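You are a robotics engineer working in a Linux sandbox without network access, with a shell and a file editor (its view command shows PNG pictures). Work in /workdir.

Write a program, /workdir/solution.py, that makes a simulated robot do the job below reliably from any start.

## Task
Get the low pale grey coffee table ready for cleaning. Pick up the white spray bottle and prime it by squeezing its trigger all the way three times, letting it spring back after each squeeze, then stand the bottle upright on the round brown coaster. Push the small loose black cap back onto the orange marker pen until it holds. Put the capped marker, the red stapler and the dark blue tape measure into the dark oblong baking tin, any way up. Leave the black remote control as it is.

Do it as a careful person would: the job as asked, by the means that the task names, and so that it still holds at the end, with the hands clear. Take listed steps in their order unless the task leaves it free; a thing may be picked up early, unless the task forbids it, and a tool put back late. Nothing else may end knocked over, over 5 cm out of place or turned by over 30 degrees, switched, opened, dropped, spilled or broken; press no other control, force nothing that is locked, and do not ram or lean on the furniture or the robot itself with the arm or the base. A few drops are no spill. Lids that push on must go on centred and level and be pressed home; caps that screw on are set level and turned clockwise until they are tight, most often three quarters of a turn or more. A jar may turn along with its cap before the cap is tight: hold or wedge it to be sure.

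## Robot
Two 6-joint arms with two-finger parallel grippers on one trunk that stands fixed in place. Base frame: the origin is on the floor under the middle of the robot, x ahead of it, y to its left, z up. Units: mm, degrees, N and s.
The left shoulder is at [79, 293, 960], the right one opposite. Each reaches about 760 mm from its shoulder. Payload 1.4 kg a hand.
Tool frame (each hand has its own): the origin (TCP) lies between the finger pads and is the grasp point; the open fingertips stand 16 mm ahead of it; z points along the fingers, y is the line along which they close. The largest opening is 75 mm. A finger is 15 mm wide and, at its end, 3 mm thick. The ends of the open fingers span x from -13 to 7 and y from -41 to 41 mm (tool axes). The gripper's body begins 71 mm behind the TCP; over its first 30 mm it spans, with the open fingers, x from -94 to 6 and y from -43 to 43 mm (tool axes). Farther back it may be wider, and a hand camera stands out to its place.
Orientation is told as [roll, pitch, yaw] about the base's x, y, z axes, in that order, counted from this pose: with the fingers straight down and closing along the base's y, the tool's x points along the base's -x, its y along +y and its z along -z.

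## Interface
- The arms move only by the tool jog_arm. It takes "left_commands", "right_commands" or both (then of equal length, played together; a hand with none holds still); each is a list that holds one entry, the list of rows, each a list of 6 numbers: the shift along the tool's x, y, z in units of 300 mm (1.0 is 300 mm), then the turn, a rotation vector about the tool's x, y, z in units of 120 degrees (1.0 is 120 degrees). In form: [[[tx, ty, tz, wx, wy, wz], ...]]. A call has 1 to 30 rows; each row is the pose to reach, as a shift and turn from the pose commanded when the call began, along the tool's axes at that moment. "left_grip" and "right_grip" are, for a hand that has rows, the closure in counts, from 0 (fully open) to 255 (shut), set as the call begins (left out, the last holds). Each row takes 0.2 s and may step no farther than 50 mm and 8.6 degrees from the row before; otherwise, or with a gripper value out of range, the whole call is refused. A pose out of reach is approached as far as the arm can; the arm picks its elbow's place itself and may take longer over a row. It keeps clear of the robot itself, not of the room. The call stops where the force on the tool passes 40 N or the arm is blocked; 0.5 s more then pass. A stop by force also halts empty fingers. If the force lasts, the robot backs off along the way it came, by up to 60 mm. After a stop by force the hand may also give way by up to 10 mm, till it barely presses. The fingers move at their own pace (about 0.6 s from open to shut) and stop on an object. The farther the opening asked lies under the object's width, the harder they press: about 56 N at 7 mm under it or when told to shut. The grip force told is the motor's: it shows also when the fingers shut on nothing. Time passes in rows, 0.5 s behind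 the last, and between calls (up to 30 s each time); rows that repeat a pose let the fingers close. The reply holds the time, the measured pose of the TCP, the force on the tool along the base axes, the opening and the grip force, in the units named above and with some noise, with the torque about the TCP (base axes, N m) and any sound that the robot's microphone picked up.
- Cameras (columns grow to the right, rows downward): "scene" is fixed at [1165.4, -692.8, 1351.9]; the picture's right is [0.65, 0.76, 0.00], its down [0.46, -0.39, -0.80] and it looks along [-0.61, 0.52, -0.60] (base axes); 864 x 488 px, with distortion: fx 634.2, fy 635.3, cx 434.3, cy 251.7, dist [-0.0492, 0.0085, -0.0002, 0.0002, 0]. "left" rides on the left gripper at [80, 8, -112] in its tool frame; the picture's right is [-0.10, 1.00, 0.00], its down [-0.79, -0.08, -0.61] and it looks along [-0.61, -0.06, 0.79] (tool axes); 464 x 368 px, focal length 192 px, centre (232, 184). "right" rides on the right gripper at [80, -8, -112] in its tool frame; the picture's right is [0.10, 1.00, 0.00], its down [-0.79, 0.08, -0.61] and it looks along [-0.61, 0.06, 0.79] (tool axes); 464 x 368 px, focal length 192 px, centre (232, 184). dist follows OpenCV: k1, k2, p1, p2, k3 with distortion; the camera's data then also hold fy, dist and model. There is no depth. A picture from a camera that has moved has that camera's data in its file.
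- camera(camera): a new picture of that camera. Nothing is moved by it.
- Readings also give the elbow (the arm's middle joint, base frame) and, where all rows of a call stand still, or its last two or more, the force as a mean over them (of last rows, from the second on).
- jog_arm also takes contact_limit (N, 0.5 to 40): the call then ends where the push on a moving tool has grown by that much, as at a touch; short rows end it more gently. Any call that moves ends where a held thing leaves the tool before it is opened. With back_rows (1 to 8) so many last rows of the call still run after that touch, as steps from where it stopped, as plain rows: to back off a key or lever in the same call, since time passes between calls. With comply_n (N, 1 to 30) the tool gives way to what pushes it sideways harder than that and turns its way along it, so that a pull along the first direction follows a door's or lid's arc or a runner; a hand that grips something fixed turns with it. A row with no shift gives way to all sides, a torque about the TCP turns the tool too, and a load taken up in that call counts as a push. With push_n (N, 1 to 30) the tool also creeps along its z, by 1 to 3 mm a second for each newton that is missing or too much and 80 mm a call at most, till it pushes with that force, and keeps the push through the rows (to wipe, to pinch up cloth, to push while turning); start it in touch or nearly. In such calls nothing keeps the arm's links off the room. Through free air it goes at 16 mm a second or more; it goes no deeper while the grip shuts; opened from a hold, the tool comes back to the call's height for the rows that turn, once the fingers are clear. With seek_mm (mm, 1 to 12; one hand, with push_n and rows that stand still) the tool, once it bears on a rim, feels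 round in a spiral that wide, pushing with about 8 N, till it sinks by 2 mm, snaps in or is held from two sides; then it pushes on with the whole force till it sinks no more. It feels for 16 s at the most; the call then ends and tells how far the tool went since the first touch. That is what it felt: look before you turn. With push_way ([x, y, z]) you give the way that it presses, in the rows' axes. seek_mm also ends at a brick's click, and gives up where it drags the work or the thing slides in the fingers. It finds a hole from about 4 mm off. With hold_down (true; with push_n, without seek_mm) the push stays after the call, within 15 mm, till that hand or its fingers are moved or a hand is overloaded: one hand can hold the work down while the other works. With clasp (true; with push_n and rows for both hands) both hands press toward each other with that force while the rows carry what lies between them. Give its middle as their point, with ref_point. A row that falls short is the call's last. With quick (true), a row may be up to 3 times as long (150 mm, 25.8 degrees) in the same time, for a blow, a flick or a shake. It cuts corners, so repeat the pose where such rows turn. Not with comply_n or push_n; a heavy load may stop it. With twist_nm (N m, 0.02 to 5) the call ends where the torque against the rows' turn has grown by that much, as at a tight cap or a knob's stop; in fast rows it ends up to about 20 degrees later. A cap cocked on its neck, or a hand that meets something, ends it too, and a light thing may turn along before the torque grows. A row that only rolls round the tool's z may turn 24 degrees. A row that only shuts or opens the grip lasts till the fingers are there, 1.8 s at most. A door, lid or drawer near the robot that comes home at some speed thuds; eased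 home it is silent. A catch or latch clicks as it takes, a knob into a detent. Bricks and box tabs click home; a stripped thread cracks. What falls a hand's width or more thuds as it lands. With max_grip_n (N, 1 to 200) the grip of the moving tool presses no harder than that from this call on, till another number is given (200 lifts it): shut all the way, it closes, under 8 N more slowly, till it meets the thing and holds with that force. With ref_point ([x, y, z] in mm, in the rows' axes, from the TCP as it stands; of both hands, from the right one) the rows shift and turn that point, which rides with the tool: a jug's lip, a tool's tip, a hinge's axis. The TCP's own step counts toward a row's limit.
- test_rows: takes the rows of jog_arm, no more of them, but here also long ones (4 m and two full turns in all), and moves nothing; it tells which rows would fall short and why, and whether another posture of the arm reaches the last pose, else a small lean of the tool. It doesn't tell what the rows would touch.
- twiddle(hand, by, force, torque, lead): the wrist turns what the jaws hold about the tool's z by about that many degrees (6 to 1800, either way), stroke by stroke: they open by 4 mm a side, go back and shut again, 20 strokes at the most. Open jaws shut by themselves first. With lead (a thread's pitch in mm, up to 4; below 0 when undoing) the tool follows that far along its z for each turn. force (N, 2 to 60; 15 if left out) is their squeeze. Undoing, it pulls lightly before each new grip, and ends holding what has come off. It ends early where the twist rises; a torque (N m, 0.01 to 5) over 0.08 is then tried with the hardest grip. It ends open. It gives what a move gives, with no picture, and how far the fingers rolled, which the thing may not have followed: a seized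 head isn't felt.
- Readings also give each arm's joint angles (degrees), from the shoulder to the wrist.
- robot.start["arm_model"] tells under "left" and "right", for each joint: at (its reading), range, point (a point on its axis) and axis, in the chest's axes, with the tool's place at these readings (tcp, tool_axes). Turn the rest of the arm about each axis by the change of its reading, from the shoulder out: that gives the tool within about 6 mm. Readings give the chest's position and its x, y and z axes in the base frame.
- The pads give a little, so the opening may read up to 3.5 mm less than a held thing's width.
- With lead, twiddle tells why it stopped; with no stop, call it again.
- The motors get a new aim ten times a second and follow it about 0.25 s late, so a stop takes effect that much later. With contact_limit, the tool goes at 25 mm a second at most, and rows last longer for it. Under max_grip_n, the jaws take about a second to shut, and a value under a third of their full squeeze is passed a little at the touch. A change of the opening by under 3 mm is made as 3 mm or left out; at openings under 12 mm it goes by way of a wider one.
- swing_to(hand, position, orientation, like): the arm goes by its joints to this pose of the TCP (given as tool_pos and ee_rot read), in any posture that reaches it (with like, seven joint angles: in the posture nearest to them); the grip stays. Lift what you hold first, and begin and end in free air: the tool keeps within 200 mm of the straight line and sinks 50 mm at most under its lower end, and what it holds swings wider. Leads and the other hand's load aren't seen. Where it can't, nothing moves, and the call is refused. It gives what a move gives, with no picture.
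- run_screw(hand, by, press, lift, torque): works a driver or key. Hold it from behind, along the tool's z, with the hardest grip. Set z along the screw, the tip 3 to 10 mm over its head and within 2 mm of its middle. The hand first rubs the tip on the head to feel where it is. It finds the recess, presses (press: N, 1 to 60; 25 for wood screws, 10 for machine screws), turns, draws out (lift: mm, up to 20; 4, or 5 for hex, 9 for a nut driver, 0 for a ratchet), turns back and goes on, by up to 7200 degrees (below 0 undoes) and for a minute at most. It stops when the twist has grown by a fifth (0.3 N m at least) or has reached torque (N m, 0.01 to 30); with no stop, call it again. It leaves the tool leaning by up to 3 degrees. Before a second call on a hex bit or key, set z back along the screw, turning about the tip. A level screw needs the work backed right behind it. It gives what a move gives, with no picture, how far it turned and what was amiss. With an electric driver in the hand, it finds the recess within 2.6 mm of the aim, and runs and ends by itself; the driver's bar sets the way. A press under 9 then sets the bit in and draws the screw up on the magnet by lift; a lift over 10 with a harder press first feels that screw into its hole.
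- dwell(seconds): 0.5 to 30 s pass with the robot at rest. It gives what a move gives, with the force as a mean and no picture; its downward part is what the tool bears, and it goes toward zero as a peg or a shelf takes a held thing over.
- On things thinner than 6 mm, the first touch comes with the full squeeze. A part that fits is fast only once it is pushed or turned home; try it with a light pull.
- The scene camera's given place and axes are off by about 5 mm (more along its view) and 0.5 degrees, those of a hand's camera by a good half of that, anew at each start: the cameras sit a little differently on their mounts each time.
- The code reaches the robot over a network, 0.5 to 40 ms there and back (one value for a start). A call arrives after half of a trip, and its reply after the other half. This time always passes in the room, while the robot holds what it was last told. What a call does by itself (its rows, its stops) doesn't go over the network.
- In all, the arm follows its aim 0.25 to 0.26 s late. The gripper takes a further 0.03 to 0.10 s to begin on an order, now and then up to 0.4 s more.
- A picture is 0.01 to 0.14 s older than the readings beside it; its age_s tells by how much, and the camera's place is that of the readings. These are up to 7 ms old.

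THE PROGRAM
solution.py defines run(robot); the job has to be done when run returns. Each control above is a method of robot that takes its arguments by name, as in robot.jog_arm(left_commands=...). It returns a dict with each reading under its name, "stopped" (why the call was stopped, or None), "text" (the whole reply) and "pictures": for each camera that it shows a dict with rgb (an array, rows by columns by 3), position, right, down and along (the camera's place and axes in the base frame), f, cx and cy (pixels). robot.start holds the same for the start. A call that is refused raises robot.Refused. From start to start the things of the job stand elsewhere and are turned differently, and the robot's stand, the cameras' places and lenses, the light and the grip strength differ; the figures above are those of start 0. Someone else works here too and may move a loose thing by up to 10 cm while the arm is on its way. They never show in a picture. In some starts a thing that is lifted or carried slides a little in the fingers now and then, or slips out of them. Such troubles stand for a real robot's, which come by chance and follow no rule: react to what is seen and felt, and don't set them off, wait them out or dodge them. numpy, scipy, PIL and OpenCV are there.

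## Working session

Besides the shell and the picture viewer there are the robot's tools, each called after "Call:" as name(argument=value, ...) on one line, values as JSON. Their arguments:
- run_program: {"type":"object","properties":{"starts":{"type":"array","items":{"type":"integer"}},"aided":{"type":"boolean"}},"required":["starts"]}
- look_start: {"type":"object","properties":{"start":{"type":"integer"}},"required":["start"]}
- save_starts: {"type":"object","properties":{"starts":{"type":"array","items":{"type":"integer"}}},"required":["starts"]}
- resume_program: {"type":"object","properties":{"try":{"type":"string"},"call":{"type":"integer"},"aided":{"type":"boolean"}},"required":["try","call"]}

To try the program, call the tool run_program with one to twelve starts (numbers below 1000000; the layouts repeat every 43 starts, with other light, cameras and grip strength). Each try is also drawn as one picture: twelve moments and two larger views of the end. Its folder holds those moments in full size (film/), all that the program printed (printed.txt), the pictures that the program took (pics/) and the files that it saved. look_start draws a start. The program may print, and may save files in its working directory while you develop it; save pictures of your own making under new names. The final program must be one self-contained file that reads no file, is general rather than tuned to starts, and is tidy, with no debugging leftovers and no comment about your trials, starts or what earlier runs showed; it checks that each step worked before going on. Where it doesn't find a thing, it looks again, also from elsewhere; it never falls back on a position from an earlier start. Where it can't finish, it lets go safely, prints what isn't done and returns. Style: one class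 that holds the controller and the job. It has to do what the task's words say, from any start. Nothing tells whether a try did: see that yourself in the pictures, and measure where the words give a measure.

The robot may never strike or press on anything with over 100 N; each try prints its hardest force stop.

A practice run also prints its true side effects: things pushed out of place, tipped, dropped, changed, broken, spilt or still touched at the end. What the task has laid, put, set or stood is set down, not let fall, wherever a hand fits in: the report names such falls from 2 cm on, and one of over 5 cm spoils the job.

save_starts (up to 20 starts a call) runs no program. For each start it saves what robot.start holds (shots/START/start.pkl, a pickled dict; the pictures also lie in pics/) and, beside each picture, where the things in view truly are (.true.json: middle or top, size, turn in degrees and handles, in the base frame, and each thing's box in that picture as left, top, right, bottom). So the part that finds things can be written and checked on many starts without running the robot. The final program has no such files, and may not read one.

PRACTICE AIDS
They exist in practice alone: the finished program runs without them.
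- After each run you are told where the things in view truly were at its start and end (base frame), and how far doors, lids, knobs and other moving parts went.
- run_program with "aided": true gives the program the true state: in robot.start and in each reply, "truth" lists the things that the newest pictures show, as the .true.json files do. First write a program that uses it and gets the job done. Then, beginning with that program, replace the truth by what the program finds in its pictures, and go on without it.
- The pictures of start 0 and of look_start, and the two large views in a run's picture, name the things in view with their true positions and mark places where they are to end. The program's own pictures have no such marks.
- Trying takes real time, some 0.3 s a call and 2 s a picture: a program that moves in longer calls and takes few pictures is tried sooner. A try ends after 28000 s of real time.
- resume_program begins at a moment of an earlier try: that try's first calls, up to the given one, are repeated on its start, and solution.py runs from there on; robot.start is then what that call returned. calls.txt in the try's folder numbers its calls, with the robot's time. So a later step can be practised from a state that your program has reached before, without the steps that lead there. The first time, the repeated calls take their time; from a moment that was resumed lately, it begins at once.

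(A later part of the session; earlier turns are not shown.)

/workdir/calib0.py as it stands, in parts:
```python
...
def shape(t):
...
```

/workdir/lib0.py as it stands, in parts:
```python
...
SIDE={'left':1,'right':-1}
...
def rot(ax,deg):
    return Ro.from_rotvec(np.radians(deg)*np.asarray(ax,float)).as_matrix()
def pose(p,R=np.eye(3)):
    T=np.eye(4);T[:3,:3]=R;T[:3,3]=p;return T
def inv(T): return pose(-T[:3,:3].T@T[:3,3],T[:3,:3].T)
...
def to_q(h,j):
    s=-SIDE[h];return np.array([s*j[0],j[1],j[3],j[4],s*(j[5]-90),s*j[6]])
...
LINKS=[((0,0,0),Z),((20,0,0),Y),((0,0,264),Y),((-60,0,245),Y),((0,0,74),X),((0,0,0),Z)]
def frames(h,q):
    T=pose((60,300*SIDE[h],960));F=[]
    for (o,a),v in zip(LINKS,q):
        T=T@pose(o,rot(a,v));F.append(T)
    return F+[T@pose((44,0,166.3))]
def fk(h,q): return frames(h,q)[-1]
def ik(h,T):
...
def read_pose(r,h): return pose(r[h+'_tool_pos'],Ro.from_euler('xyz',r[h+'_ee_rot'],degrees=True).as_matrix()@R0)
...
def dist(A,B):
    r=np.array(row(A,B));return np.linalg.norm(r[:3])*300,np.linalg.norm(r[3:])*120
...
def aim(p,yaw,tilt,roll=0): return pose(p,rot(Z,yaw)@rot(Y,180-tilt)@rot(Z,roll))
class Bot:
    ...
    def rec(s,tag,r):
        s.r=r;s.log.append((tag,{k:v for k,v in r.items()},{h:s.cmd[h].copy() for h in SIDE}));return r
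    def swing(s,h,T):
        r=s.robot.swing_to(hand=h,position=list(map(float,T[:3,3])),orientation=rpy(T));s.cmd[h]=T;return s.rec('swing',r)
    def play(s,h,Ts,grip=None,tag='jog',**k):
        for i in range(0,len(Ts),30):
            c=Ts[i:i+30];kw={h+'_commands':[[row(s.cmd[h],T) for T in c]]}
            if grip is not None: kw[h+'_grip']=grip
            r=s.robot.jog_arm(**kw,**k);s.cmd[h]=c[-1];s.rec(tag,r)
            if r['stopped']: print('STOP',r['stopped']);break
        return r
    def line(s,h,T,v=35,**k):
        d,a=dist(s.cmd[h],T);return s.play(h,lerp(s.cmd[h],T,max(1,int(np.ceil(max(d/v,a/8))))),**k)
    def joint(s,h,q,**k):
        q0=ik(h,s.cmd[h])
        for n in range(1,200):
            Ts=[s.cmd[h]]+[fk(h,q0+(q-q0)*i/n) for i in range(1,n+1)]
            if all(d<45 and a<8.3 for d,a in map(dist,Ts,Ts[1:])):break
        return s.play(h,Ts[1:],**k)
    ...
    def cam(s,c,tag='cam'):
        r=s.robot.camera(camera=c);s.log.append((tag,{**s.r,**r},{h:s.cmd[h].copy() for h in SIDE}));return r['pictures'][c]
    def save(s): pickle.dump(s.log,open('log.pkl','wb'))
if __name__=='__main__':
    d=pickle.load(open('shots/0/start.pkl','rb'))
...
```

```bash
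cd /workdir; ls -l --time-style=full-iso runs/004_start*/calls.txt runs/004_start*/solution.py; cat >> lib0.py <<'E'
import json
def truth(s):
    T={}
    for c in ['left','right','scene']:
        for t in json.load(open(f'/workdir/shots/{s}/pics/000_{c}.true.json'))['things']: T[t['name']]=t
    return T
def spheres(h,q):
    F=frames(h,q);S=[]
    def add(T,pts): S.extend([*(T@[*p[:3],1])[:3],p[3]] for p in pts)
    add(F[1],[(0,0,z,50) for z in(90,180,264)])
    add(F[2],[(-60,0,z,42) for z in(50,110,180,245)])
    add(F[3],[(0,0,74,42),(-45,0,74,42)])
    add(F[6],[(-44,0,-120,38),(-44,0,-86,45),(-75,25,-86,28),(-75,-25,-86,28),(-10,25,-86,28),(-10,-25,-86,28),(80,0,-112,25),(40,0,-118,15),
      (-3,39,5,12),(-3,-39,5,12),(-10,42,-20,20),(-10,-42,-20,20),(-25,45,-50,30),(-25,-45,-50,30)])
    return np.array(S)
def free(h,q,T,other,m=20):
    S=spheres(h,q);b=np.array(T['spray bottle']['centre'])
    if (S[:,2]-S[:,3]).min()<525+m/2: return False
    d=np.hypot(np.hypot(S[:,0]-b[0],S[:,1]-b[1]),np.maximum(0,S[:,2]-690))-S[:,3]
    if d.min()<65+m: return False
    if (np.linalg.norm(S[:,None,:3]-other[None,:,:3],axis=2)-S[:,3:]-other[:,3]).min()<m: return False
    if np.any((S[3:,0]-S[3:,3]<150)&(S[3:,2]-S[3:,3]<920)): return False
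    return True
def go(b,h,q,T,home):
    o='left' if h=='right' else 'right';O=spheres(o,ik(o,b.cmd[o]));q0=ik(h,b.cmd[h])
    ok=lambda a,c:all(free(h,a+(c-a)*t,T,O,10) for t in np.linspace(0.1,1,15))
    if not free(h,q,T,O): return False
    if ok(q0,q): b.joint(h,q);return True
    if ok(q0,home) and ok(home,q): b.joint(h,home);b.joint(h,q);return True
    return False
def look(h,target,d,yaw,tilt,roll,off=15):
    R=aim((0,0,0),yaw,tilt,roll)[:3,:3];v=rot(Y,-off)@Z
    return pose(np.array(target)-R@(np.array([80,8*SIDE[h],-112])+d*v),R)
E
sed -i '/^if __name__/,/^import json/{/^import json/!d}' lib0.py
cat > solution.py <<'E'
import sys,os; sys.path.insert(0,'/workdir')
from lib0 import *
def run(robot):
    s=int(os.getcwd().split('start')[-1]);T=truth(s);b=Bot(robot);rng=np.random.default_rng(s)
    b.rec('start',robot.start)
    home={h:ik(h,aim((380,300*SIDE[h],850),0,30)) for h in SIDE}
    park={h:home[h]+[25*SIDE[h],0,0,0,0,0] for h in SIDE}
    for h in SIDE: b.line(h,b.cmd[h]@pose((0,0,-60)));b.joint(h,park[h])
    b.cam('scene')
    for h in SIDE:
        n=0
        for name,k,d in [('loaf tin',8,(330,480)),('marker pen',4,(200,400)),('marker cap',3,(200,300)),('stapler',3,(220,300)),('tape measure',3,(220,300)),('spray bottle',4,(280,400)),('spray bottle trigger',4,(200,300))]:
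            for i in range(k):
                for _ in range(400):
                    P=look(h,T[name]['centre'],rng.uniform(*d),rng.uniform(-120,120),rng.uniform(0,70 if 'spray' not in name else 110),rng.uniform(-180,180))
                    q=ik(h,P)
                    if q is not None and abs(q[4])<75 and q[2]>25 and go(b,h,q,T,home[h]):
                        b.cam(h,name);n+=1;break
        go(b,h,park[h],T,home[h]);print(h,n)
    b.save()
E
```

```text
-rw-r--r-- 1 agent agent 662 1970-01-01 00:00:00.000000000 +0000 runs/004_start0/calls.txt
-rw-r--r-- 1 agent agent 820 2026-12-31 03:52:51.844259143 +0000 runs/004_start0/solution.py
-rw-r--r-- 1 agent agent 662 1970-01-01 00:00:00.000000000 +0000 runs/004_start1/calls.txt
-rw-r--r-- 1 agent agent 820 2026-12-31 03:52:52.624840046 +0000 runs/004_start1/solution.py
```

Call:
run_program(starts=[1,2,5])

```text
start 1: the program ran to its end; ended at 172 s after 128 calls; force stops 0; side effects: none; picture: runs/005_start1/film.png
truly, at the start (base frame, mm): spray bottle middle [663.0, 106.0, 587.0], turned 90.0 degrees; spray bottle trigger middle [663.0, 70.0, 677.0], turned to -0.0 degrees (shut 0.0, open 20.0); coaster middle [625.0, -50.0, 455.0], turned 42.0 degrees; marker pen middle [435.0, -101.0, 459.0], turned 107.0 degrees; loaf tin middle [379.0, 117.0, 487.0], turned 179.0 degrees; stapler middle [281.0, -224.0, 468.0], turned -130.0 degrees; tape measure middle [367.0, 331.0, 485.0], turned -54.0 degrees; stapler arm middle [280.0, -225.0, 493.0], turned to -0.0 degrees (shut 0.0, open 9.0); marker cap middle [318.0, -50.0, 467.0], turned 0.0 degrees; coffee table middle [503.0, 200.0, 225.0], turned 0.0 degrees; remote control middle [693.0, -250.0, 461.0], turned 60.0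 degrees
truly, at the end (base frame, mm): spray bottle middle [663.0, 106.0, 587.0], turned 90.0 degrees; spray bottle trigger middle [663.0, 70.0, 677.0], turned to -0.0 degrees (shut 0.0, open 20.0); coaster middle [625.0, -50.0, 455.0], turned 42.0 degrees; marker pen middle [435.0, -102.0, 459.0], turned 105.0 degrees; loaf tin middle [372.0, 68.0, 487.0], turned 177.0 degrees; stapler middle [281.0, -224.0, 468.0], turned -130.0 degrees; tape measure middle [367.0, 331.0, 485.0], turned -54.0 degrees; stapler arm middle [280.0, -225.0, 493.0], turned to -0.0 degrees (shut 0.0, open 9.0)
truly, parts that move: spray bottle trigger turns from 0 (shut) to 20 (open) degrees: -0 at the start, -0 to -0 on the way, -0 at the end; stapler arm turns from 0 (shut) to 9 (open) degrees: -0 at the start, -0 to -0 on the way, -0 at the end
left 29
STOP stopped in row 3 (right hand): the arm was blocked (hand on something outside); the commanded pose is now the measured one
right 29

start 2: the program ran to its end; ended at 197 s after 131 calls; force stops 0; side effects: none; picture: runs/005_start2/film.png
truly, at the start (base frame, mm): spray bottle middle [596.0, 307.0, 587.0], turned -153.0 degrees; spray bottle trigger middle [629.0, 324.0, 677.0], turned to -0.0 degrees (shut 0.0, open 20.0); coaster middle [579.0, 104.0, 455.0], turned 100.0 degrees; marker pen middle [387.0, 43.0, 459.0], turned 107.0 degrees; loaf tin middle [368.0, 201.0, 487.0], turned 176.0 degrees; stapler middle [414.0, -63.0, 468.0], turned -145.0 degrees; tape measure middle [434.0, 334.0, 485.0], turned 52.0 degrees; stapler arm middle [413.0, -64.0, 493.0], turned to -0.0 degrees (shut 0.0, open 9.0); marker cap middle [270.0, 94.0, 467.0], turned 0.0 degrees; coffee table middle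 [455.0, 344.0, 225.0], turned 0.0 degrees; remote control middle [645.0, -106.0, 461.0], turned 60.0 degrees
truly, at the end (base frame, mm): spray bottle middle [596.0, 307.0, 587.0], turned -153.0 degrees; spray bottle trigger middle [629.0, 324.0, 677.0], turned to -0.0 degrees (shut 0.0, open 20.0); coaster middle [579.0, 104.0, 455.0], turned 100.0 degrees; marker pen middle [387.0, 43.0, 459.0], turned 107.0 degrees; loaf tin middle [368.0, 201.0, 487.0], turned 176.0 degrees; stapler middle [414.0, -63.0, 468.0], turned -145.0 degrees; tape measure middle [434.0, 334.0, 485.0], turned 52.0 degrees; coffee table middle [455.0, 344.0, 225.0], turned 0.0 degrees
truly, parts that move: spray bottle trigger turns from 0 (shut) to 20 (open) degrees: -0 at the start, -0 to -0 on the way, -0 at the end; stapler arm turns from 0 (shut) to 9 (open) degrees: -0 at the start, -0 to -0 on the way, -0 at the end
left 29
right 29

start 5: the program ran to its end; ended at 196 s after 132 calls; force stops 0; side effects: none; picture: runs/005_start5/film.png
truly, at the start (base frame, mm): spray bottle middle [520.0, -4.0, 587.0], turned -70.0 degrees; spray bottle trigger middle [508.0, 31.0, 677.0], turned to -0.0 degrees (shut 0.0, open 20.0); coaster middle [511.0, -157.0, 455.0], turned -49.0 degrees; marker pen middle [348.0, -151.0, 459.0], turned 107.0 degrees; loaf tin middle [318.0, 40.0, 487.0], turned -91.0 degrees; stapler middle [279.0, -274.0, 468.0], turned 96.0 degrees; tape measure middle [325.0, 207.0, 485.0], turned 161.0 degrees; stapler arm middle [279.0, -273.0, 493.0], turned to -0.0 degrees (shut 0.0, open 9.0); coffee table middle [416.0, 150.0, 225.0], turned 0.0 degrees; marker cap middle [231.0, -100.0, 467.0], turned 0.0 degrees
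truly, at the end (base frame, mm): spray bottle middle [520.0, -4.0, 587.0], turned -70.0 degrees; spray bottle trigger middle [508.0, 31.0, 677.0], turned to -0.0 degrees (shut 0.0, open 20.0); coaster middle [511.0, -157.0, 455.0], turned -49.0 degrees; marker pen middle [348.0, -151.0, 459.0], turned 107.0 degrees; loaf tin middle [318.0, 40.0, 487.0], turned -91.0 degrees; stapler middle [279.0, -274.0, 468.0], turned 96.0 degrees; tape measure middle [325.0, 207.0, 485.0], turned 161.0 degrees; stapler arm middle [279.0, -273.0, 493.0], turned to -0.0 degrees (shut 0.0, open 9.0)
truly, parts that move: spray bottle trigger turns from 0 (shut) to 20 (open) degrees: -0 at the start, -0 to -0 on the way, -0 at the end; stapler arm turns from 0 (shut) to 9 (open) degrees: -0 at the start, -0 to -0 on the way, -0 at the end
left 29
right 29
```

```bash
cd /workdir; cat > sheet.py <<'E'
import pickle,sys,cv2,numpy as np
def pics(run):
    L=pickle.load(open(f'/workdir/runs/{run}/log.pkl','rb'));o=[]
    for i,(tag,r,c) in enumerate(L):
        for cam,p in r['pictures'].items(): o.append((i,tag,cam,p,r))
    return o
def sheet(ims,path,cols=5,k=1.):
    ims=[cv2.resize(i,None,fx=k,fy=k,interpolation=cv2.INTER_AREA if k<1 else cv2.INTER_CUBIC) for i in ims]
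    H=max(i.shape[0] for i in ims);W=max(i.shape[1] for i in ims)
    ims=[np.pad(i,((0,H-i.shape[0]),(0,W-i.shape[1]),(0,0))) for i in ims]
    while len(ims)%cols: ims.append(ims[0]*0)
    cv2.imwrite(path,np.vstack([np.hstack(ims[i:i+cols]) for i in range(0,len(ims),cols)]))
if __name__=='__main__':
    P=[p for p in pics(sys.argv[1]) if p[2]!='scene'][int(sys.argv[2]):int(sys.argv[3])];ims=[]
    for i,tag,cam,p,r in P:
        im=p['rgb'][:,:,::-1].copy();cv2.putText(im,f'{i} {cam} {tag}',(5,360),0,.6,(0,255,255),2);ims.append(im)
    sheet(ims,'v/s.png',5,.8)
E
python3 - <<'E'
import sys;sys.path.insert(0,'/workdir')
from lib0 import *
L=pickle.load(open('/workdir/runs/005_start1/log.pkl','rb'))
for i,(t,r,c) in enumerate(L):
    if r['stopped'] and t=='jog':
        print(i,r['t'],r['right_tool_pos'],r['right_ee_rot'],r['right_wrist_force'],to_q('right',r['right_joint angles']));print(frames('right',to_q('right',r['right_joint angles']))[-1]@[80,-8,-112,1]); print(L[i-1][1]['right_tool_pos'])
E
python3 sheet.py 005_start2 12 37
```

```text
118 163.9 [348.3, 124.4, 508.4] [40.1, -8.7, -64.7] [0.0, 1.1, 0.7] [ 60.5  94.3  79.  -24.6  27.8 114.1]
[238.63 173.5  575.71   1.  ]
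[301.0, 119.6, 506.3]
```

View /workdir/v/s.png

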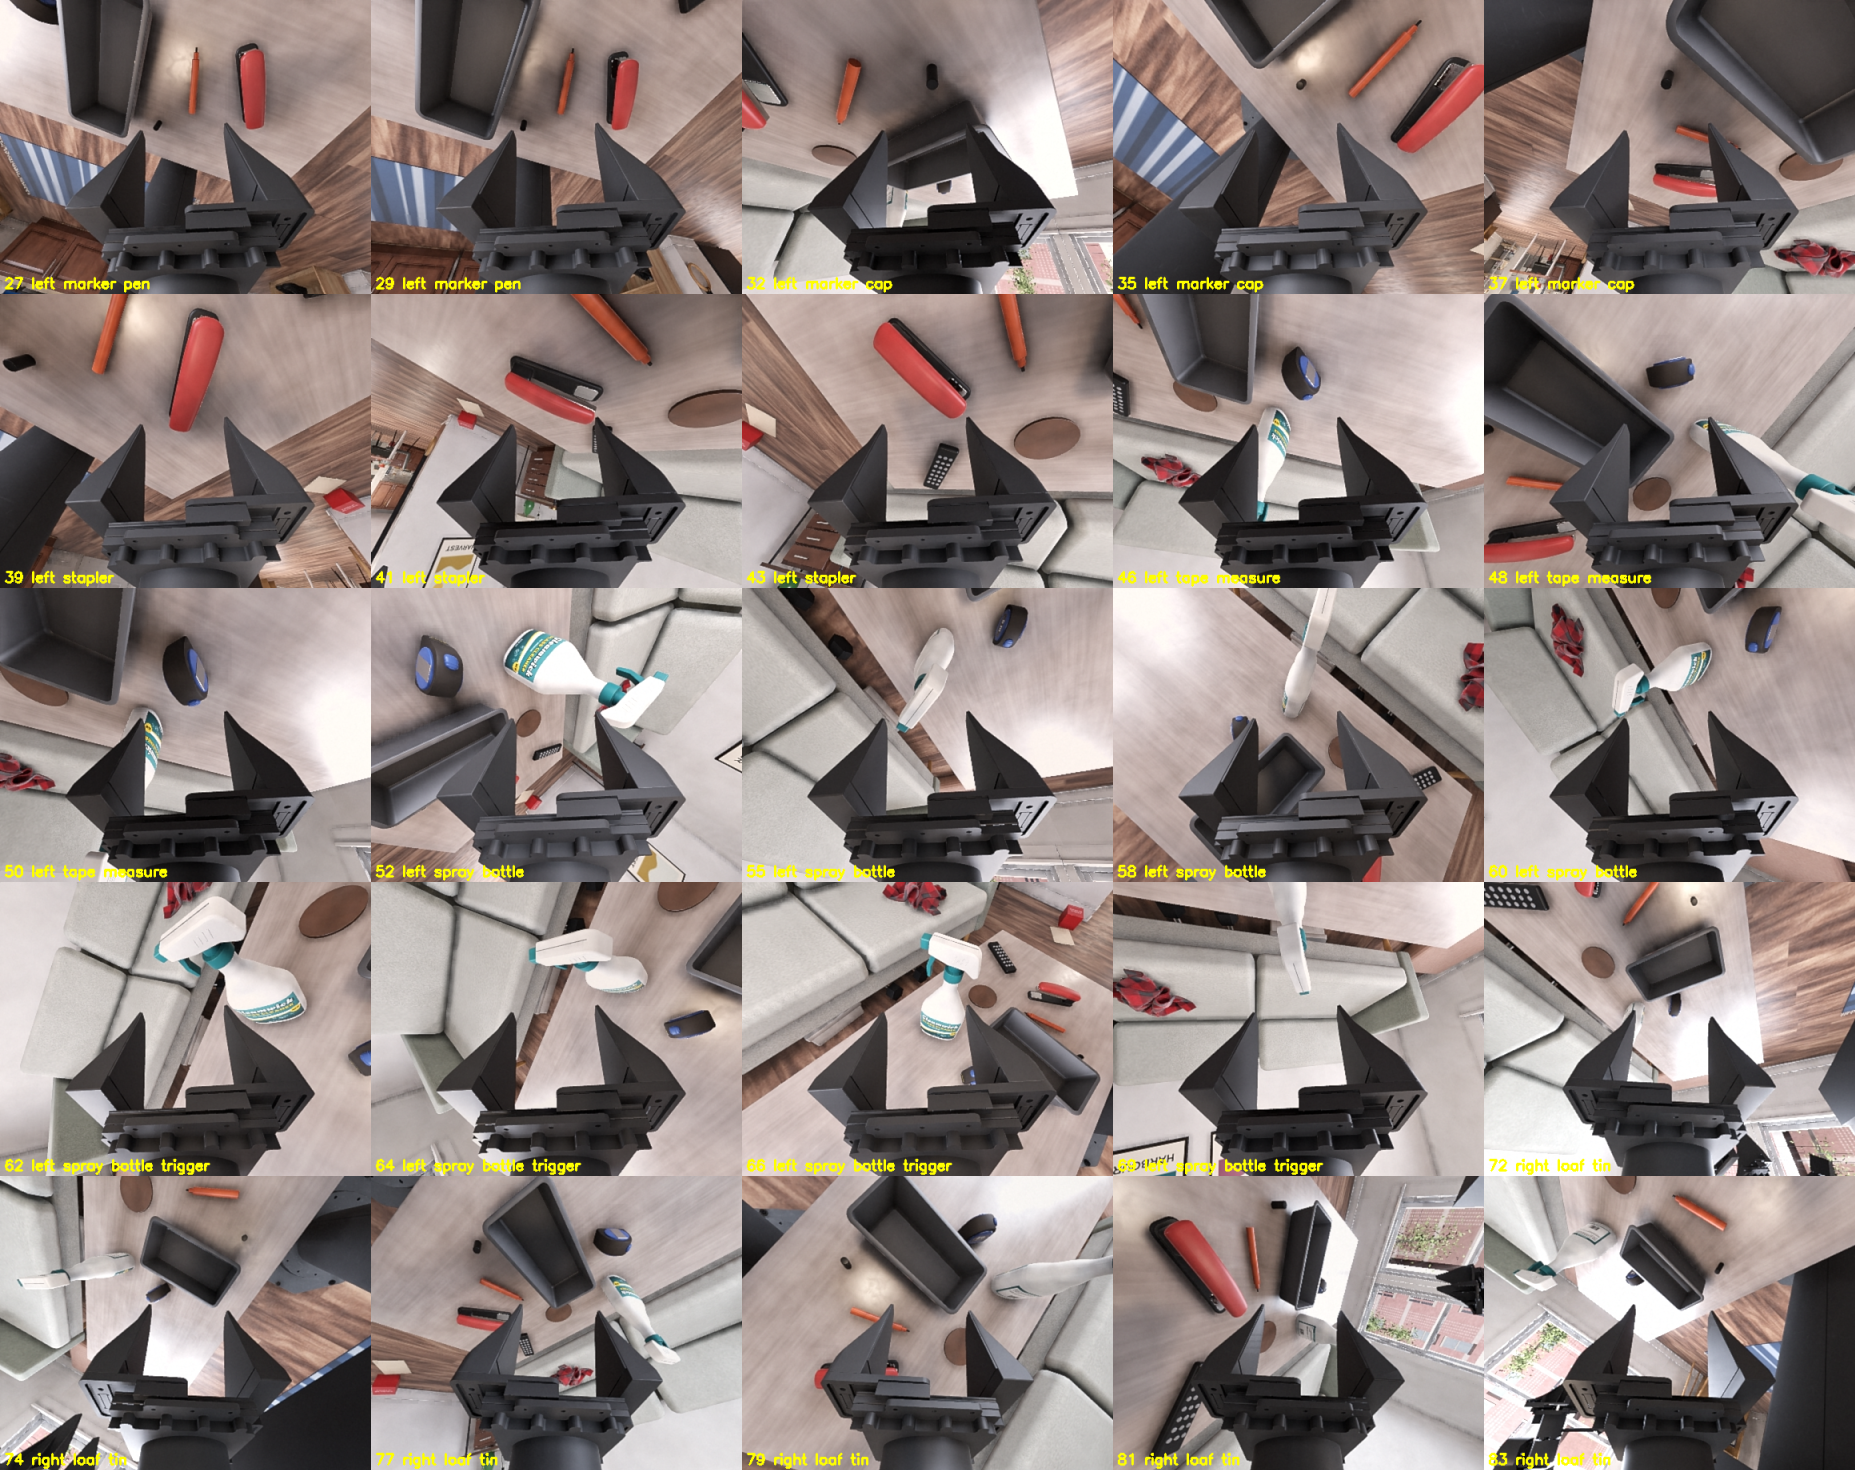

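```bash
cd /workdir; python3 - <<'E'
import sys;sys.path.insert(0,'/workdir')
from lib0 import *
for run in ('005_start1','005_start2','005_start5'):
  L=pickle.load(open(f'/workdir/runs/{run}/log.pkl','rb'))
  print(run,' '.join(f"{i}:{dist(c['left'],read_pose(r,'left'))[0]:.0f}/{dist(c['right'],read_pose(r,'right'))[0]:.0f}" for i,(t,r,c) in enumerate(L) if t=='jog'))
  for i,(t,r,c) in enumerate(L):
    ex=[l for l in r['text'].split('\n') if not l.startswith(('left_','right_','chest','t:','taken')) and 'joints allow' not in l]
    if ex and t=='jog': print(i,ex)
E
```

```text
005_start1 1:6/0 2:1/0 3:2/6 4:2/3 6:2/3 8:4/3 10:3/3 12:2/3 14:3/3 16:4/3 18:3/3 20:3/3 22:5/3 24:9/3 26:8/3 28:3/3 30:4/3 32:5/3 34:7/3 36:6/3 38:11/3 40:6/3 42:3/3 43:2/3 45:3/2 47:4/2 49:6/2 51:2/2 52:5/2 54:10/2 56:9/2 58:5/2 60:8/2 62:3/2 64:6/2 66:4/2 67:3/3 69:3/4 71:3/9 73:3/29 75:3/47 77:3/30 79:3/102 81:3/103 83:3/95 85:3/92 87:3/89 89:3/88 91:3/83 93:3/81 95:3/114 96:3/85 98:3/116 100:3/99 102:3/110 104:3/114 105:3/110 107:3/107 109:3/84 111:3/246 113:3/221 115:3/310 117:3/548 118:3/218 120:3/332 122:3/418 124:3/408 126:3/371 128:3/334
71 ["right hand out of reach, approached as far as the arm can: row 14 (row 14: the arm would meet the robot's body; short by 6.0 mm and 10.0 degrees)"]
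73 ['right hand out of reach, approached as far as the arm can: row 5 (row 5: joint 4 at its end (1 is at the shoulder); short by 19.0 mm and 3.0 degrees)']
79 ["right hand out of reach, approached as far as the arm can: row 5 (row 5: the arm can't take that pose from this posture; short by 18.0 mm and 6.0 degrees)"]
105 ["right hand out of reach, approached as far as the arm can: row 15 (row 15: the arm would meet the robot's body; short by 22.0 mm and 2.0 degrees)"]
107 ["right hand out of reach, approached as far as the arm can: row 1 (row 1: the arm would meet the robot's body; short by 1.0 mm and 6.0 degrees)"]
109 ["right hand out of reach, approached as far as the arm can: row 1 (row 1: the arm would meet the robot's body; short by 5.0 mm and 4.0 degrees)"]
111 ["right hand out of reach, approached as far as the arm can: row 5 (row 5: the arm would meet the robot's body; short by 28.0 mm and 6.0 degrees)"]
113 ["right hand out of reach, approached as far as the arm can: row 4 (row 4: the arm would meet the robot's body; short by 14.0 mm and 5.0 degrees)"]
115 ["right hand out of reach, approached as far as the arm can: row 3 (row 3: the arm would meet the robot's body; short by 14.0 mm and 6.0 degrees)"]
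117 ['right hand out of reach, approached as far as the arm can: row 5 (row 5: joint 6 at its end (1 is at the shoulder); short by 25.0 mm and 8.0 degrees)']
118 ['right hand out of reach, approached as far as the arm can: row 2 (row 2: joint 6 at its end (1 is at the shoulder); short by 18.0 mm and 3.0 degrees)', 'stops so far: 1', 'stopped in row 3 (right hand): the arm was blocked (hand on something outside); the commanded pose is now the measured one']
120 ["right hand out of reach, approached as far as the arm can: row 10 (row 10: the arm would meet the robot's body; short by 4.0 mm and 5.0 degrees)", 'stops so far: 1']
122 ["right hand out of reach, approached as far as the arm can: row 2 (row 2: the arm would meet the robot's body; short by 13.0 mm and 5.0 degrees)", 'stops so far: 1']
124 ["right hand out of reach, approached as far as the arm can: row 1 (row 1: the arm would meet the robot's body; short by 4.0 mm and 6.0 degrees)", 'stops so far: 1']
126 ["right hand out of reach, approached as far as the arm can: row 1 (row 1: the arm would meet the robot's body; short by 19.0 mm and 7.0 degrees)", 'stops so far: 1']
128 ['stops so far: 1']
005_start2 1:5/0 2:2/0 3:2/7 4:3/1 6:2/1 8:2/1 10:3/2 12:3/2 14:2/2 16:3/2 18:4/2 20:1/2 22:4/2 24:4/2 26:6/2 28:4/2 30:2/2 31:3/2 33:4/2 34:3/2 36:5/2 38:6/2 40:8/2 42:8/3 44:3/2 45:3/3 47:4/3 49:6/3 51:7/3 53:5/3 54:4/3 56:2/3 57:1/3 59:9/3 61:3/3 63:3/3 65:2/3 67:2/3 68:3/3 70:4/2 71:4/4 73:4/5 75:4/1 76:3/6 78:3/8 80:3/3 82:3/5 84:3/4 86:3/2 88:3/5 90:3/6 92:3/2 93:3/3 95:2/10 97:2/7 99:2/5 101:2/6 103:2/8 105:2/6 107:2/4 109:2/4 111:2/4 113:2/9 115:2/8 117:2/6 119:2/5 121:2/8 123:2/6 125:2/4 127:2/4 129:2/15 131:2/2
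005_start5 1:7/0 2:3/0 3:3/5 4:3/2 6:3/2 8:3/2 10:1/2 12:3/2 14:3/2 16:3/2 18:5/2 20:3/2 22:4/2 24:5/2 26:10/2 28:10/2 30:6/2 32:6/2 34:6/2 35:4/2 37:10/2 39:11/2 41:3/2 43:3/2 45:3/2 47:5/2 48:5/2 50:1/2 51:5/2 53:4/2 54:1/2 56:2/2 57:2/2 59:3/2 61:4/2 63:5/2 65:4/2 67:6/2 69:3/2 70:2/3 72:2/4 74:2/3 76:2/3 78:2/3 80:2/4 82:2/4 84:2/5 86:2/6 88:2/2 90:2/6 92:2/1 93:2/3 95:2/5 97:2/4 99:2/4 101:2/4 103:2/3 105:2/4 106:2/3 108:2/4 109:2/10 111:2/9 113:2/11 115:2/7 117:2/5 119:2/4 120:2/6 122:2/10 124:2/8 126:2/7 128:2/8 130:2/8 132:2/3
```

```bash
cd /workdir; cat > sfm.py <<'E'
import sys,cv2,pickle,numpy as np,itertools
from lib0 import *
from sheet import pics
from scipy.optimize import least_squares
from scipy.sparse import lil_matrix
run=sys.argv[1];P=[p for p in pics(run) if p[2]!='scene' and p[1]!='start']
mask={}
for h in SIDE:
    A=np.array([p[3]['rgb'].max(2) for p in P if p[2]==h]);m=(np.percentile(A,85,axis=0)<125).astype(np.uint8)
    m=cv2.morphologyEx(m,cv2.MORPH_OPEN,np.ones((3,3)));m[:140]=0
    mask[h]=255*(1-cv2.dilate(m,np.ones((13,13))))
sift=cv2.SIFT_create(contrastThreshold=.015);K=[];D=[];C0=[]
for i,tag,h,p,r in P:
    g=cv2.cvtColor(p['rgb'],cv2.COLOR_RGB2GRAY);k,d=sift.detectAndCompute(g,mask[h])
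    d=np.sqrt(d/d.sum(1,keepdims=True));K.append((np.array([x.pt for x in k])-.25+.5-[p['cx'],p['cy']])/p['f']);D.append(d)
    C0.append(pose(p['position'],Ro.from_matrix(np.c_[p['right'],p['down'],p['along']]).as_matrix()))
f=P[0][3]['f'];par={}
def find(a):
    while par.setdefault(a,a)!=a:a=par[a]
    return a
for a,b in itertools.combinations(range(len(P)),2):
    S=D[a]@D[b].T;j=S.argmax(1);s=np.sort(S,1)[:,-2:];d=np.sqrt(np.maximum(2-2*s,0))
    ok=(d[:,1]<.78*d[:,0])&(S.argmax(0)[j]==np.arange(len(j)));i=np.nonzero(ok)[0];j=j[ok]
    ra=np.c_[K[a][i],np.ones(len(i))]@C0[a][:3,:3].T;rb=np.c_[K[b][j],np.ones(len(i))]@C0[b][:3,:3].T
    t=C0[b][:3,3]-C0[a][:3,3];n=np.cross(t,ra);e=np.abs((n*rb).sum(1))/np.linalg.norm(n,axis=1)/np.linalg.norm(rb,axis=1)
    i,j=i[e<.2],j[e<.2]
    if len(i)<15: continue
    E,m=cv2.findEssentialMat(K[a][i],K[b][j],np.eye(3),cv2.USAC_MAGSAC,.999,1/f)
    if m is None or m.sum()<15: continue
    for x,y in zip(i[m[:,0]>0],j[m[:,0]>0]): par[find((a,x))]=find((b,y))
tr={}
for k in list(par): tr.setdefault(find(k),[]).append(k)
tr=[t for t in tr.values() if len(t)>=3 and len({a for a,_ in t})==len(t)]
print('tracks',len(tr))
C=[c.copy() for c in C0];n=len(C)
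ci=np.array([a for t in tr for a,_ in t]);pi=np.array([k for k,t in enumerate(tr) for _ in t]);uv=np.array([K[a][x] for t in tr for a,x in t])
def tri():
    Xs=[]
    for t in tr:
        A=np.eye(3)*1e-4;bb=np.zeros(3)
        for a,x in t:
            r=C[a][:3,:3]@np.r_[K[a][x],1];r/=np.linalg.norm(r);M=np.eye(3)-np.outer(r,r);A+=M;bb+=M@C[a][:3,3]
        x=np.linalg.solve(A,bb);a,k=t[0]
        if (inv(C[a])@np.r_[x,1])[2]<100: x=(C[a]@np.r_[np.r_[K[a][k],1]*1500,1])[:3]
        Xs.append(x)
    return np.array(Xs)
def skew(v): 
    o=np.zeros(v.shape[:-1]+(3,3));o[...,0,1]=-v[...,2];o[...,0,2]=v[...,1];o[...,1,2]=-v[...,0];return o-np.swapaxes(o,-1,-2)
Xs=tri()
for it in range(90):
    if it in(10,20,30): Xs=tri()
    sc=max(.6,20*.88**it)
    Rm=np.array([c[:3,:3] for c in C])[ci];t=np.array([c[:3,3] for c in C])[ci]
    c=np.einsum('nij,ni->nj',Rm,Xs[pi]-t);z=np.maximum(c[:,2],50);r=(c[:,:2]/z[:,None]-uv)*f
    e=np.linalg.norm(r,axis=1);w=(c[:,2]>50)/(1+(e/sc)**2)/sc**2
    Jc=np.zeros((len(c),2,3));Jc[:,0,0]=Jc[:,1,1]=f/z;Jc[:,:,2]=-c[:,:2]*f/z[:,None]**2
    Jp=Jc@Rm.transpose(0,2,1);Jq=np.concatenate([Jp@skew(Xs[pi]-t),-Jp],2)
    U=np.zeros((n,6,6));V=np.zeros((len(tr),3,3));gu=np.zeros((n,6));gv=np.zeros((len(tr),3));W=np.zeros((n,len(tr),6,3))
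    JqT=Jq.transpose(0,2,1)*w[:,None,None];JpT=Jp.transpose(0,2,1)*w[:,None,None]
    np.add.at(U,ci,JqT@Jq);np.add.at(V,pi,JpT@Jp);np.add.at(gu,ci,(JqT@r[...,None])[...,0]);np.add.at(gv,pi,(JpT@r[...,None])[...,0]);W[ci,pi]=JqT@Jp
    V+=np.eye(3)*1e-6+V*np.eye(3)*1e-4;Vi=np.linalg.inv(V);pr=np.array([1/.1**2]*3+[1/30**2]*3)
    for a in range(n):
        U[a]+=np.diag(pr);gu[a]+=pr*np.r_[Ro.from_matrix(C[a][:3,:3]@C0[a][:3,:3].T).as_rotvec(),C[a][:3,3]-C0[a][:3,3]]
    Wm=W.transpose(0,2,1,3).reshape(n*6,-1);WV=(W@Vi).transpose(0,2,1,3).reshape(n*6,-1)
    S=-WV@Wm.T
    for a in range(n):S[6*a:6*a+6,6*a:6*a+6]+=U[a]
    dc=-np.linalg.solve(S,gu.ravel()-WV@gv.ravel());Xs-=(Vi@(gv+(Wm.T@dc).reshape(-1,3))[...,None])[...,0]
    for a,d in enumerate(dc.reshape(n,6)): C[a]=pose(C[a][:3,3]+d[3:],Ro.from_rotvec(d[:3]).as_matrix()@C[a][:3,:3])
cnt=np.bincount(ci,e<1,n);print(np.median(e),(e<1).mean(),cnt.astype(int))
pickle.dump(dict(C=C,C0=C0,cnt=cnt,X=Xs,idx=[p[0] for p in P],S=S),open(f'runs/{run}/sfm.pkl','wb'))
E
for r in 005_start2 005_start5 005_start1; do python3 sfm.py $r; done
```

```text
tracks 626
0.1931521971440196 0.9319672131147541 [ 82  96  10 127   2  92  24  76  83  14  40  59  14 113   1  14   7  73   5   0   2   1   0  19  14  10   0  30  16 136 113  48  23   8  70 112  36  29   7  18 119  23
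 165   0  49   0  15  33  32  32  22  27   4  31   0  29  31  38]
tracks 830
0.21591341668719094 0.8945745992601726 [ 80  82  95  65 124  78  66 109  90  25  31  23   6  63  98  43  17   4   6   0   0  97  55  87  66  87  94 151  64  72  83  48  39  73  39  75  59  17  51  16   6  23
  95  62  23  30  12   0   0   0  60   6  48  43  10   0 103   3]
tracks 866
0.20369905860444376 0.889166406493912 [114  79  71  36  37  34 117 154  59  17  48  61  61  74  13  91 136 110  57  51   7  56   8  84  11  40  58  41  40  96  67   9   6  22  77  58   0  46  62  42  25   0
  52   0  21  29  14  54  68  35  41  27   4  11  23  46  70  78]
```

```bash
cd /workdir; cat > errfit.py <<'E'
import sys,pickle,numpy as np
from lib0 import *
from scipy.optimize import least_squares
def ex(x): return pose(x[3:],Ro.from_rotvec(np.radians(x[:3])).as_matrix())
def lg(T): return np.r_[np.degrees(Ro.from_matrix(T[:3,:3]).as_rotvec()),T[:3,3]]
MASS=[(1,(0,0,130),1.4),(2,(-55,0,125),1.0),(3,(-15,0,65),.45),(4,(0,0,20),.4),(6,(-40,0,-100),.7)]
def torque(h,q):
    F=frames(h,q);t=np.zeros(6)
    for l,c,m in MASS:
        p=(F[l]@[*c,1])[:3]
        for j in range(min(l,5)+1): t[j]+=np.cross(p-F[j][:3,3],[0,0,-m*9.81e-3])@F[j][:3,:3]@LINKS[j][1]
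    return t
def load(run):
    S=pickle.load(open(f'runs/{run}/sfm.pkl','rb'));L=pickle.load(open(f'runs/{run}/log.pkl','rb'));D=[]
    for C,C0,n,i in zip(S['C'],S['C0'],S['cnt'],S['idx']):
        r=L[i][1];h=list(r['pictures'])[0];T=read_pose(r,h);q=to_q(h,r[h+'_joint angles']);qi=ik(h,T)
        if qi is not None and abs(qi-q).max()<1:q=qi
        prev=to_q(h,L[i-2][1][h+'_joint angles'])
        D.append(dict(h=h,q=q,M=inv(T)@C0,C=C,C0=C0,n=n,tau=torque(h,q),i=i,dq=q-prev))
    return D
def model(x,d,mode):
    o=x[7+24*(d['h']=='right'):][:24];dq=o[:6].copy()
    if mode>0:dq+=o[12:18]*d['tau']
    if mode>1:dq+=o[18:24]*np.tanh(d['tau']/.05)
    return fk(d['h'],d['q']+dq)@d['M']@ex(o[6:12])
def gauge(x,C):
    C=C.copy();c=np.array([400,0,600]);C[:3,3]=(C[:3,3]-c)*(1+x[6]/100);C=ex(x[:6])@C;C[:3,3]+=c;return C
if __name__=='__main__':
  for run in sys.argv[1:]:
    D=[d for d in load(run) if d['n']>=28]
    for mode in(0,1,2):
        def E(x): return np.array([lg(inv(model(x,d,mode))@gauge(x,d['C'])) for d in D])
        pr=np.r_[[5]*3,[30]*3,5,([4]*6+[.3]*3+[3]*3+[2]*6+[1]*6)*2]
        r=least_squares(lambda x:np.r_[(E(x)/[.2,.2,.2,2,2,2]).ravel(),x/pr],np.zeros(55),loss='soft_l1')
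        print(run,len(D),'mode',mode,'med|e|*1.48',np.median(abs(E(r.x)),0)*1.48,'gauge',r.x[:7])
        if mode!=1:
          for k in(0,1): o=r.x[7+24*k:][:24];print('   off',o[:6],'mount',o[6:12],*(('flex',o[12:18],'play',o[18:]) if mode else()))
E
python3 errfit.py 005_start2 005_start5 005_start1
```

```text
005_start2 28 mode 0 med|e|*1.48 [0.41 0.35 0.19 3.41 3.34 3.19] gauge [ 0.04  0.64 -0.79 -7.32 -6.13 -6.    1.41]
   off [-0.86  2.05 -1.93  1.99 -0.09 -0.92] mount [-0.15  0.23  0.12  0.82  1.58  1.39]
   off [ 0.25  0.04  1.45 -1.15  1.57  1.71] mount [ 0.28 -0.07  0.01 -2.76  0.14 -5.17]
005_start2 28 mode 1 med|e|*1.48 [0.34 0.33 0.23 3.55 3.07 3.13] gauge [ 0.01  0.79 -0.87 -9.15 -7.34 -7.45  1.23]
005_start2 28 mode 2 med|e|*1.48 [0.3  0.28 0.24 3.43 3.17 3.02] gauge [ 0.14  0.72 -0.8  -8.78 -6.43 -6.69  1.27]
   off [-1.1   1.84 -1.47  1.79 -0.13 -1.07] mount [-0.09  0.06  0.02  0.93  1.66  1.08] flex [-0.    0.02 -0.08  0.14  1.87 -0.14] play [ 0.    0.11 -0.09  0.21  0.21 -1.  ]
   off [ 0.26  1.96  0.63 -0.38  1.55  1.72] mount [ 0.21 -0.04  0.04 -2.49  0.93 -5.61] flex [ 0.   -0.16  0.25 -0.12  1.89  0.1 ] play [-0.    0.11  0.04 -1.12 -0.38  0.5 ]
005_start5 37 mode 0 med|e|*1.48 [0.16 0.16 0.19 0.95 0.97 0.98] gauge [ -0.95   1.46  -0.07 -10.71 -12.15  -6.85  -0.  ]
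   off [-1.31  0.64  0.59 -1.46  0.57 -0.7 ] mount [-0.09  0.09  0.07 -0.32  0.04  0.65]
   off [-1.7   0.48  1.12  2.25 -1.08 -3.19] mount [ 0.    0.15  0.07  0.67  2.46 -1.07]
005_start5 37 mode 1 med|e|*1.48 [0.12 0.1  0.14 0.85 0.76 1.03] gauge [ -0.72   1.67   0.04 -11.76 -10.63  -7.68  -0.21]
005_start5 37 mode 2 med|e|*1.48 [0.09 0.1  0.15 0.91 0.73 0.88] gauge [ -0.73   1.64   0.04 -11.75 -10.59  -7.24  -0.2 ]
   off [-1.3   0.1   0.51 -1.33  0.51 -0.8 ] mount [-0.05  0.1   0.07 -0.14 -0.23  1.1 ] flex [-0.    0.05  0.01  0.33  0.9   0.07] play [-0.    0.01  0.03  0.14 -0.    0.35]
   off [-1.67 -0.3   0.87  2.14 -1.27 -3.23] mount [ 0.02  0.27  0.12  0.91  2.06 -0.17] flex [-0.    0.07  0.03  0.77 -0.07 -0.03] play [-0.   -0.02  0.13  0.02  0.12 -0.13]
005_start1 40 mode 0 med|e|*1.48 [0.19 0.23 0.23 1.49 1.42 2.28] gauge [-0.26  1.44  2.48 -7.66  8.02 -4.57  0.91]
   off [ 1.43  0.72  0.93 -0.65  2.5  -3.12] mount [ 0.19 -0.08 -0.07 -0.37  2.74 -7.86]
   off [ 0.96  0.35  1.   -2.5  -1.29 -0.54] mount [ 0.18 -0.31 -0.23  0.46 -1.58 -8.43]
005_start1 40 mode 1 med|e|*1.48 [0.2  0.17 0.28 1.61 1.38 2.16] gauge [-0.24  1.43  2.57 -7.63  8.92 -4.11  0.79]
005_start1 40 mode 2 med|e|*1.48 [0.14 0.16 0.2  1.71 1.35 2.39] gauge [-0.2   1.46  2.59 -7.67  9.73 -5.18  0.82]
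   off [ 1.56  0.05  1.09 -0.92  2.45 -3.07] mount [ 0.15 -0.04 -0.04 -0.46  2.11 -7.1 ] flex [-0.    0.04  0.03  0.15  0.59  0.06] play [0.   0.   0.02 0.21 0.06 0.34]
   off [ 1.11 -0.15  0.92 -4.63 -1.16 -0.41] mount [ 0.09 -0.26 -0.22  0.75 -2.83 -7.16] flex [ 0.    0.03  0.03 -0.03 -0.39  0.1 ] play [-0.   -0.01 -0.28  2.64  0.33  0.54]
```

```bash
cd /workdir; cat > solution.py <<'E'
import sys,os; sys.path.insert(0,'/workdir')
from lib0 import *
def run(robot):
    s=int(os.getcwd().split('start')[-1]);T=truth(s);b=Bot(robot);rng=np.random.default_rng(s)
    b.rec('start',robot.start)
    for h in SIDE: b.line(h,b.cmd[h]@pose((0,0,-60)))
    b.swing('right',aim((380,-130,720),30,20,0))
    for lp in [(90,70,0),(90,45,0)]:
      for roll in(-110,-60,0,30,75,115):
        for g in(0,255):
            P=aim((380,-130,720),30,20,roll);b.line('right',P,grip=g);b.play('right',[P]*3)
            c=(P@[-30,0,-45,1])[:3];best=None
            for yaw in range(-130,-50,10):
                for tilt in (lp[1],lp[1]+10):
                    for r in(0,90,-90):
                        L=look('left',c,260,yaw,tilt,r,22);q=ik('left',L)
                        if q is not None and (best is None or abs(q[3:]).max()<best[0]): best=(abs(q[3:]).max(),L)
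            if roll==-110 and g==0 or roll==30 and g==0: b.swing('left',best[1])
            b.cam('left','grip');b.cam('right','own')
        b.cam('scene')
    b.save()
E
```

```text
(no output)
```

Call:
run_program(starts=[2])

```text
start 2: the program ran to its end; ended at 65 s after 115 calls; force stops 0; side effects: none; picture: runs/006_start2/film.png
truly, at the start (base frame, mm): spray bottle middle [596.0, 307.0, 587.0], turned -153.0 degrees; spray bottle trigger middle [629.0, 324.0, 677.0], turned to -0.0 degrees (shut 0.0, open 20.0); coaster middle [579.0, 104.0, 455.0], turned 100.0 degrees; marker pen middle [387.0, 43.0, 459.0], turned 107.0 degrees; loaf tin middle [368.0, 201.0, 487.0], turned 176.0 degrees; stapler middle [414.0, -63.0, 468.0], turned -145.0 degrees; tape measure middle [434.0, 334.0, 485.0], turned 52.0 degrees; stapler arm middle [413.0, -64.0, 493.0], turned to -0.0 degrees (shut 0.0, open 9.0); marker cap middle [270.0, 94.0, 467.0], turned 0.0 degrees; coffee table middle [455.0, 344.0, 225.0], turned 0.0 degrees; remote control middle [645.0, -106.0, 461.0], turned 60.0 degrees
truly, at the end (base frame, mm): spray bottle middle [596.0, 307.0, 587.0], turned -153.0 degrees; spray bottle trigger middle [629.0, 324.0, 677.0], turned to -0.0 degrees (shut 0.0, open 20.0); coaster middle [579.0, 104.0, 455.0], turned 100.0 degrees; marker pen middle [387.0, 43.0, 459.0], turned 107.0 degrees; loaf tin middle [368.0, 201.0, 487.0], turned 176.0 degrees; stapler middle [414.0, -63.0, 468.0], turned -145.0 degrees; tape measure middle [434.0, 334.0, 485.0], turned 52.0 degrees; stapler arm middle [413.0, -64.0, 493.0], turned to -0.0 degrees (shut 0.0, open 9.0); marker cap middle [270.0, 94.0, 467.0], turned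 0.0 degrees; remote control middle [645.0, -106.0, 461.0], turned 60.0 degrees
truly, parts that move: spray bottle trigger turns from 0 (shut) to 20 (open) degrees: -0 at the start, -0 to -0 on the way, -0 at the end; stapler arm turns from 0 (shut) to 9 (open) degrees: -0 at the start, -0 to -0 on the way, -0 at the end
```

```bash
cd /workdir; python3 - <<'E'
from sheet import *
import glob
run=sorted(glob.glob('runs/*_start2'))[-1][5:]
P=[p for p in pics(run) if p[1]=='grip']
ims=[]
for i,tag,cam,p,r in P[:12]:
    im=p['rgb'][:260,90:390,::-1];im=(255*(im/255.)**.6).astype(np.uint8).copy();cv2.putText(im,f'{i}',(5,250),0,.5,(0,255,255),1);ims.append(im)
sheet(ims,'v/s.png',4,1.6);print(run)
E
```

```text
006_start2
```

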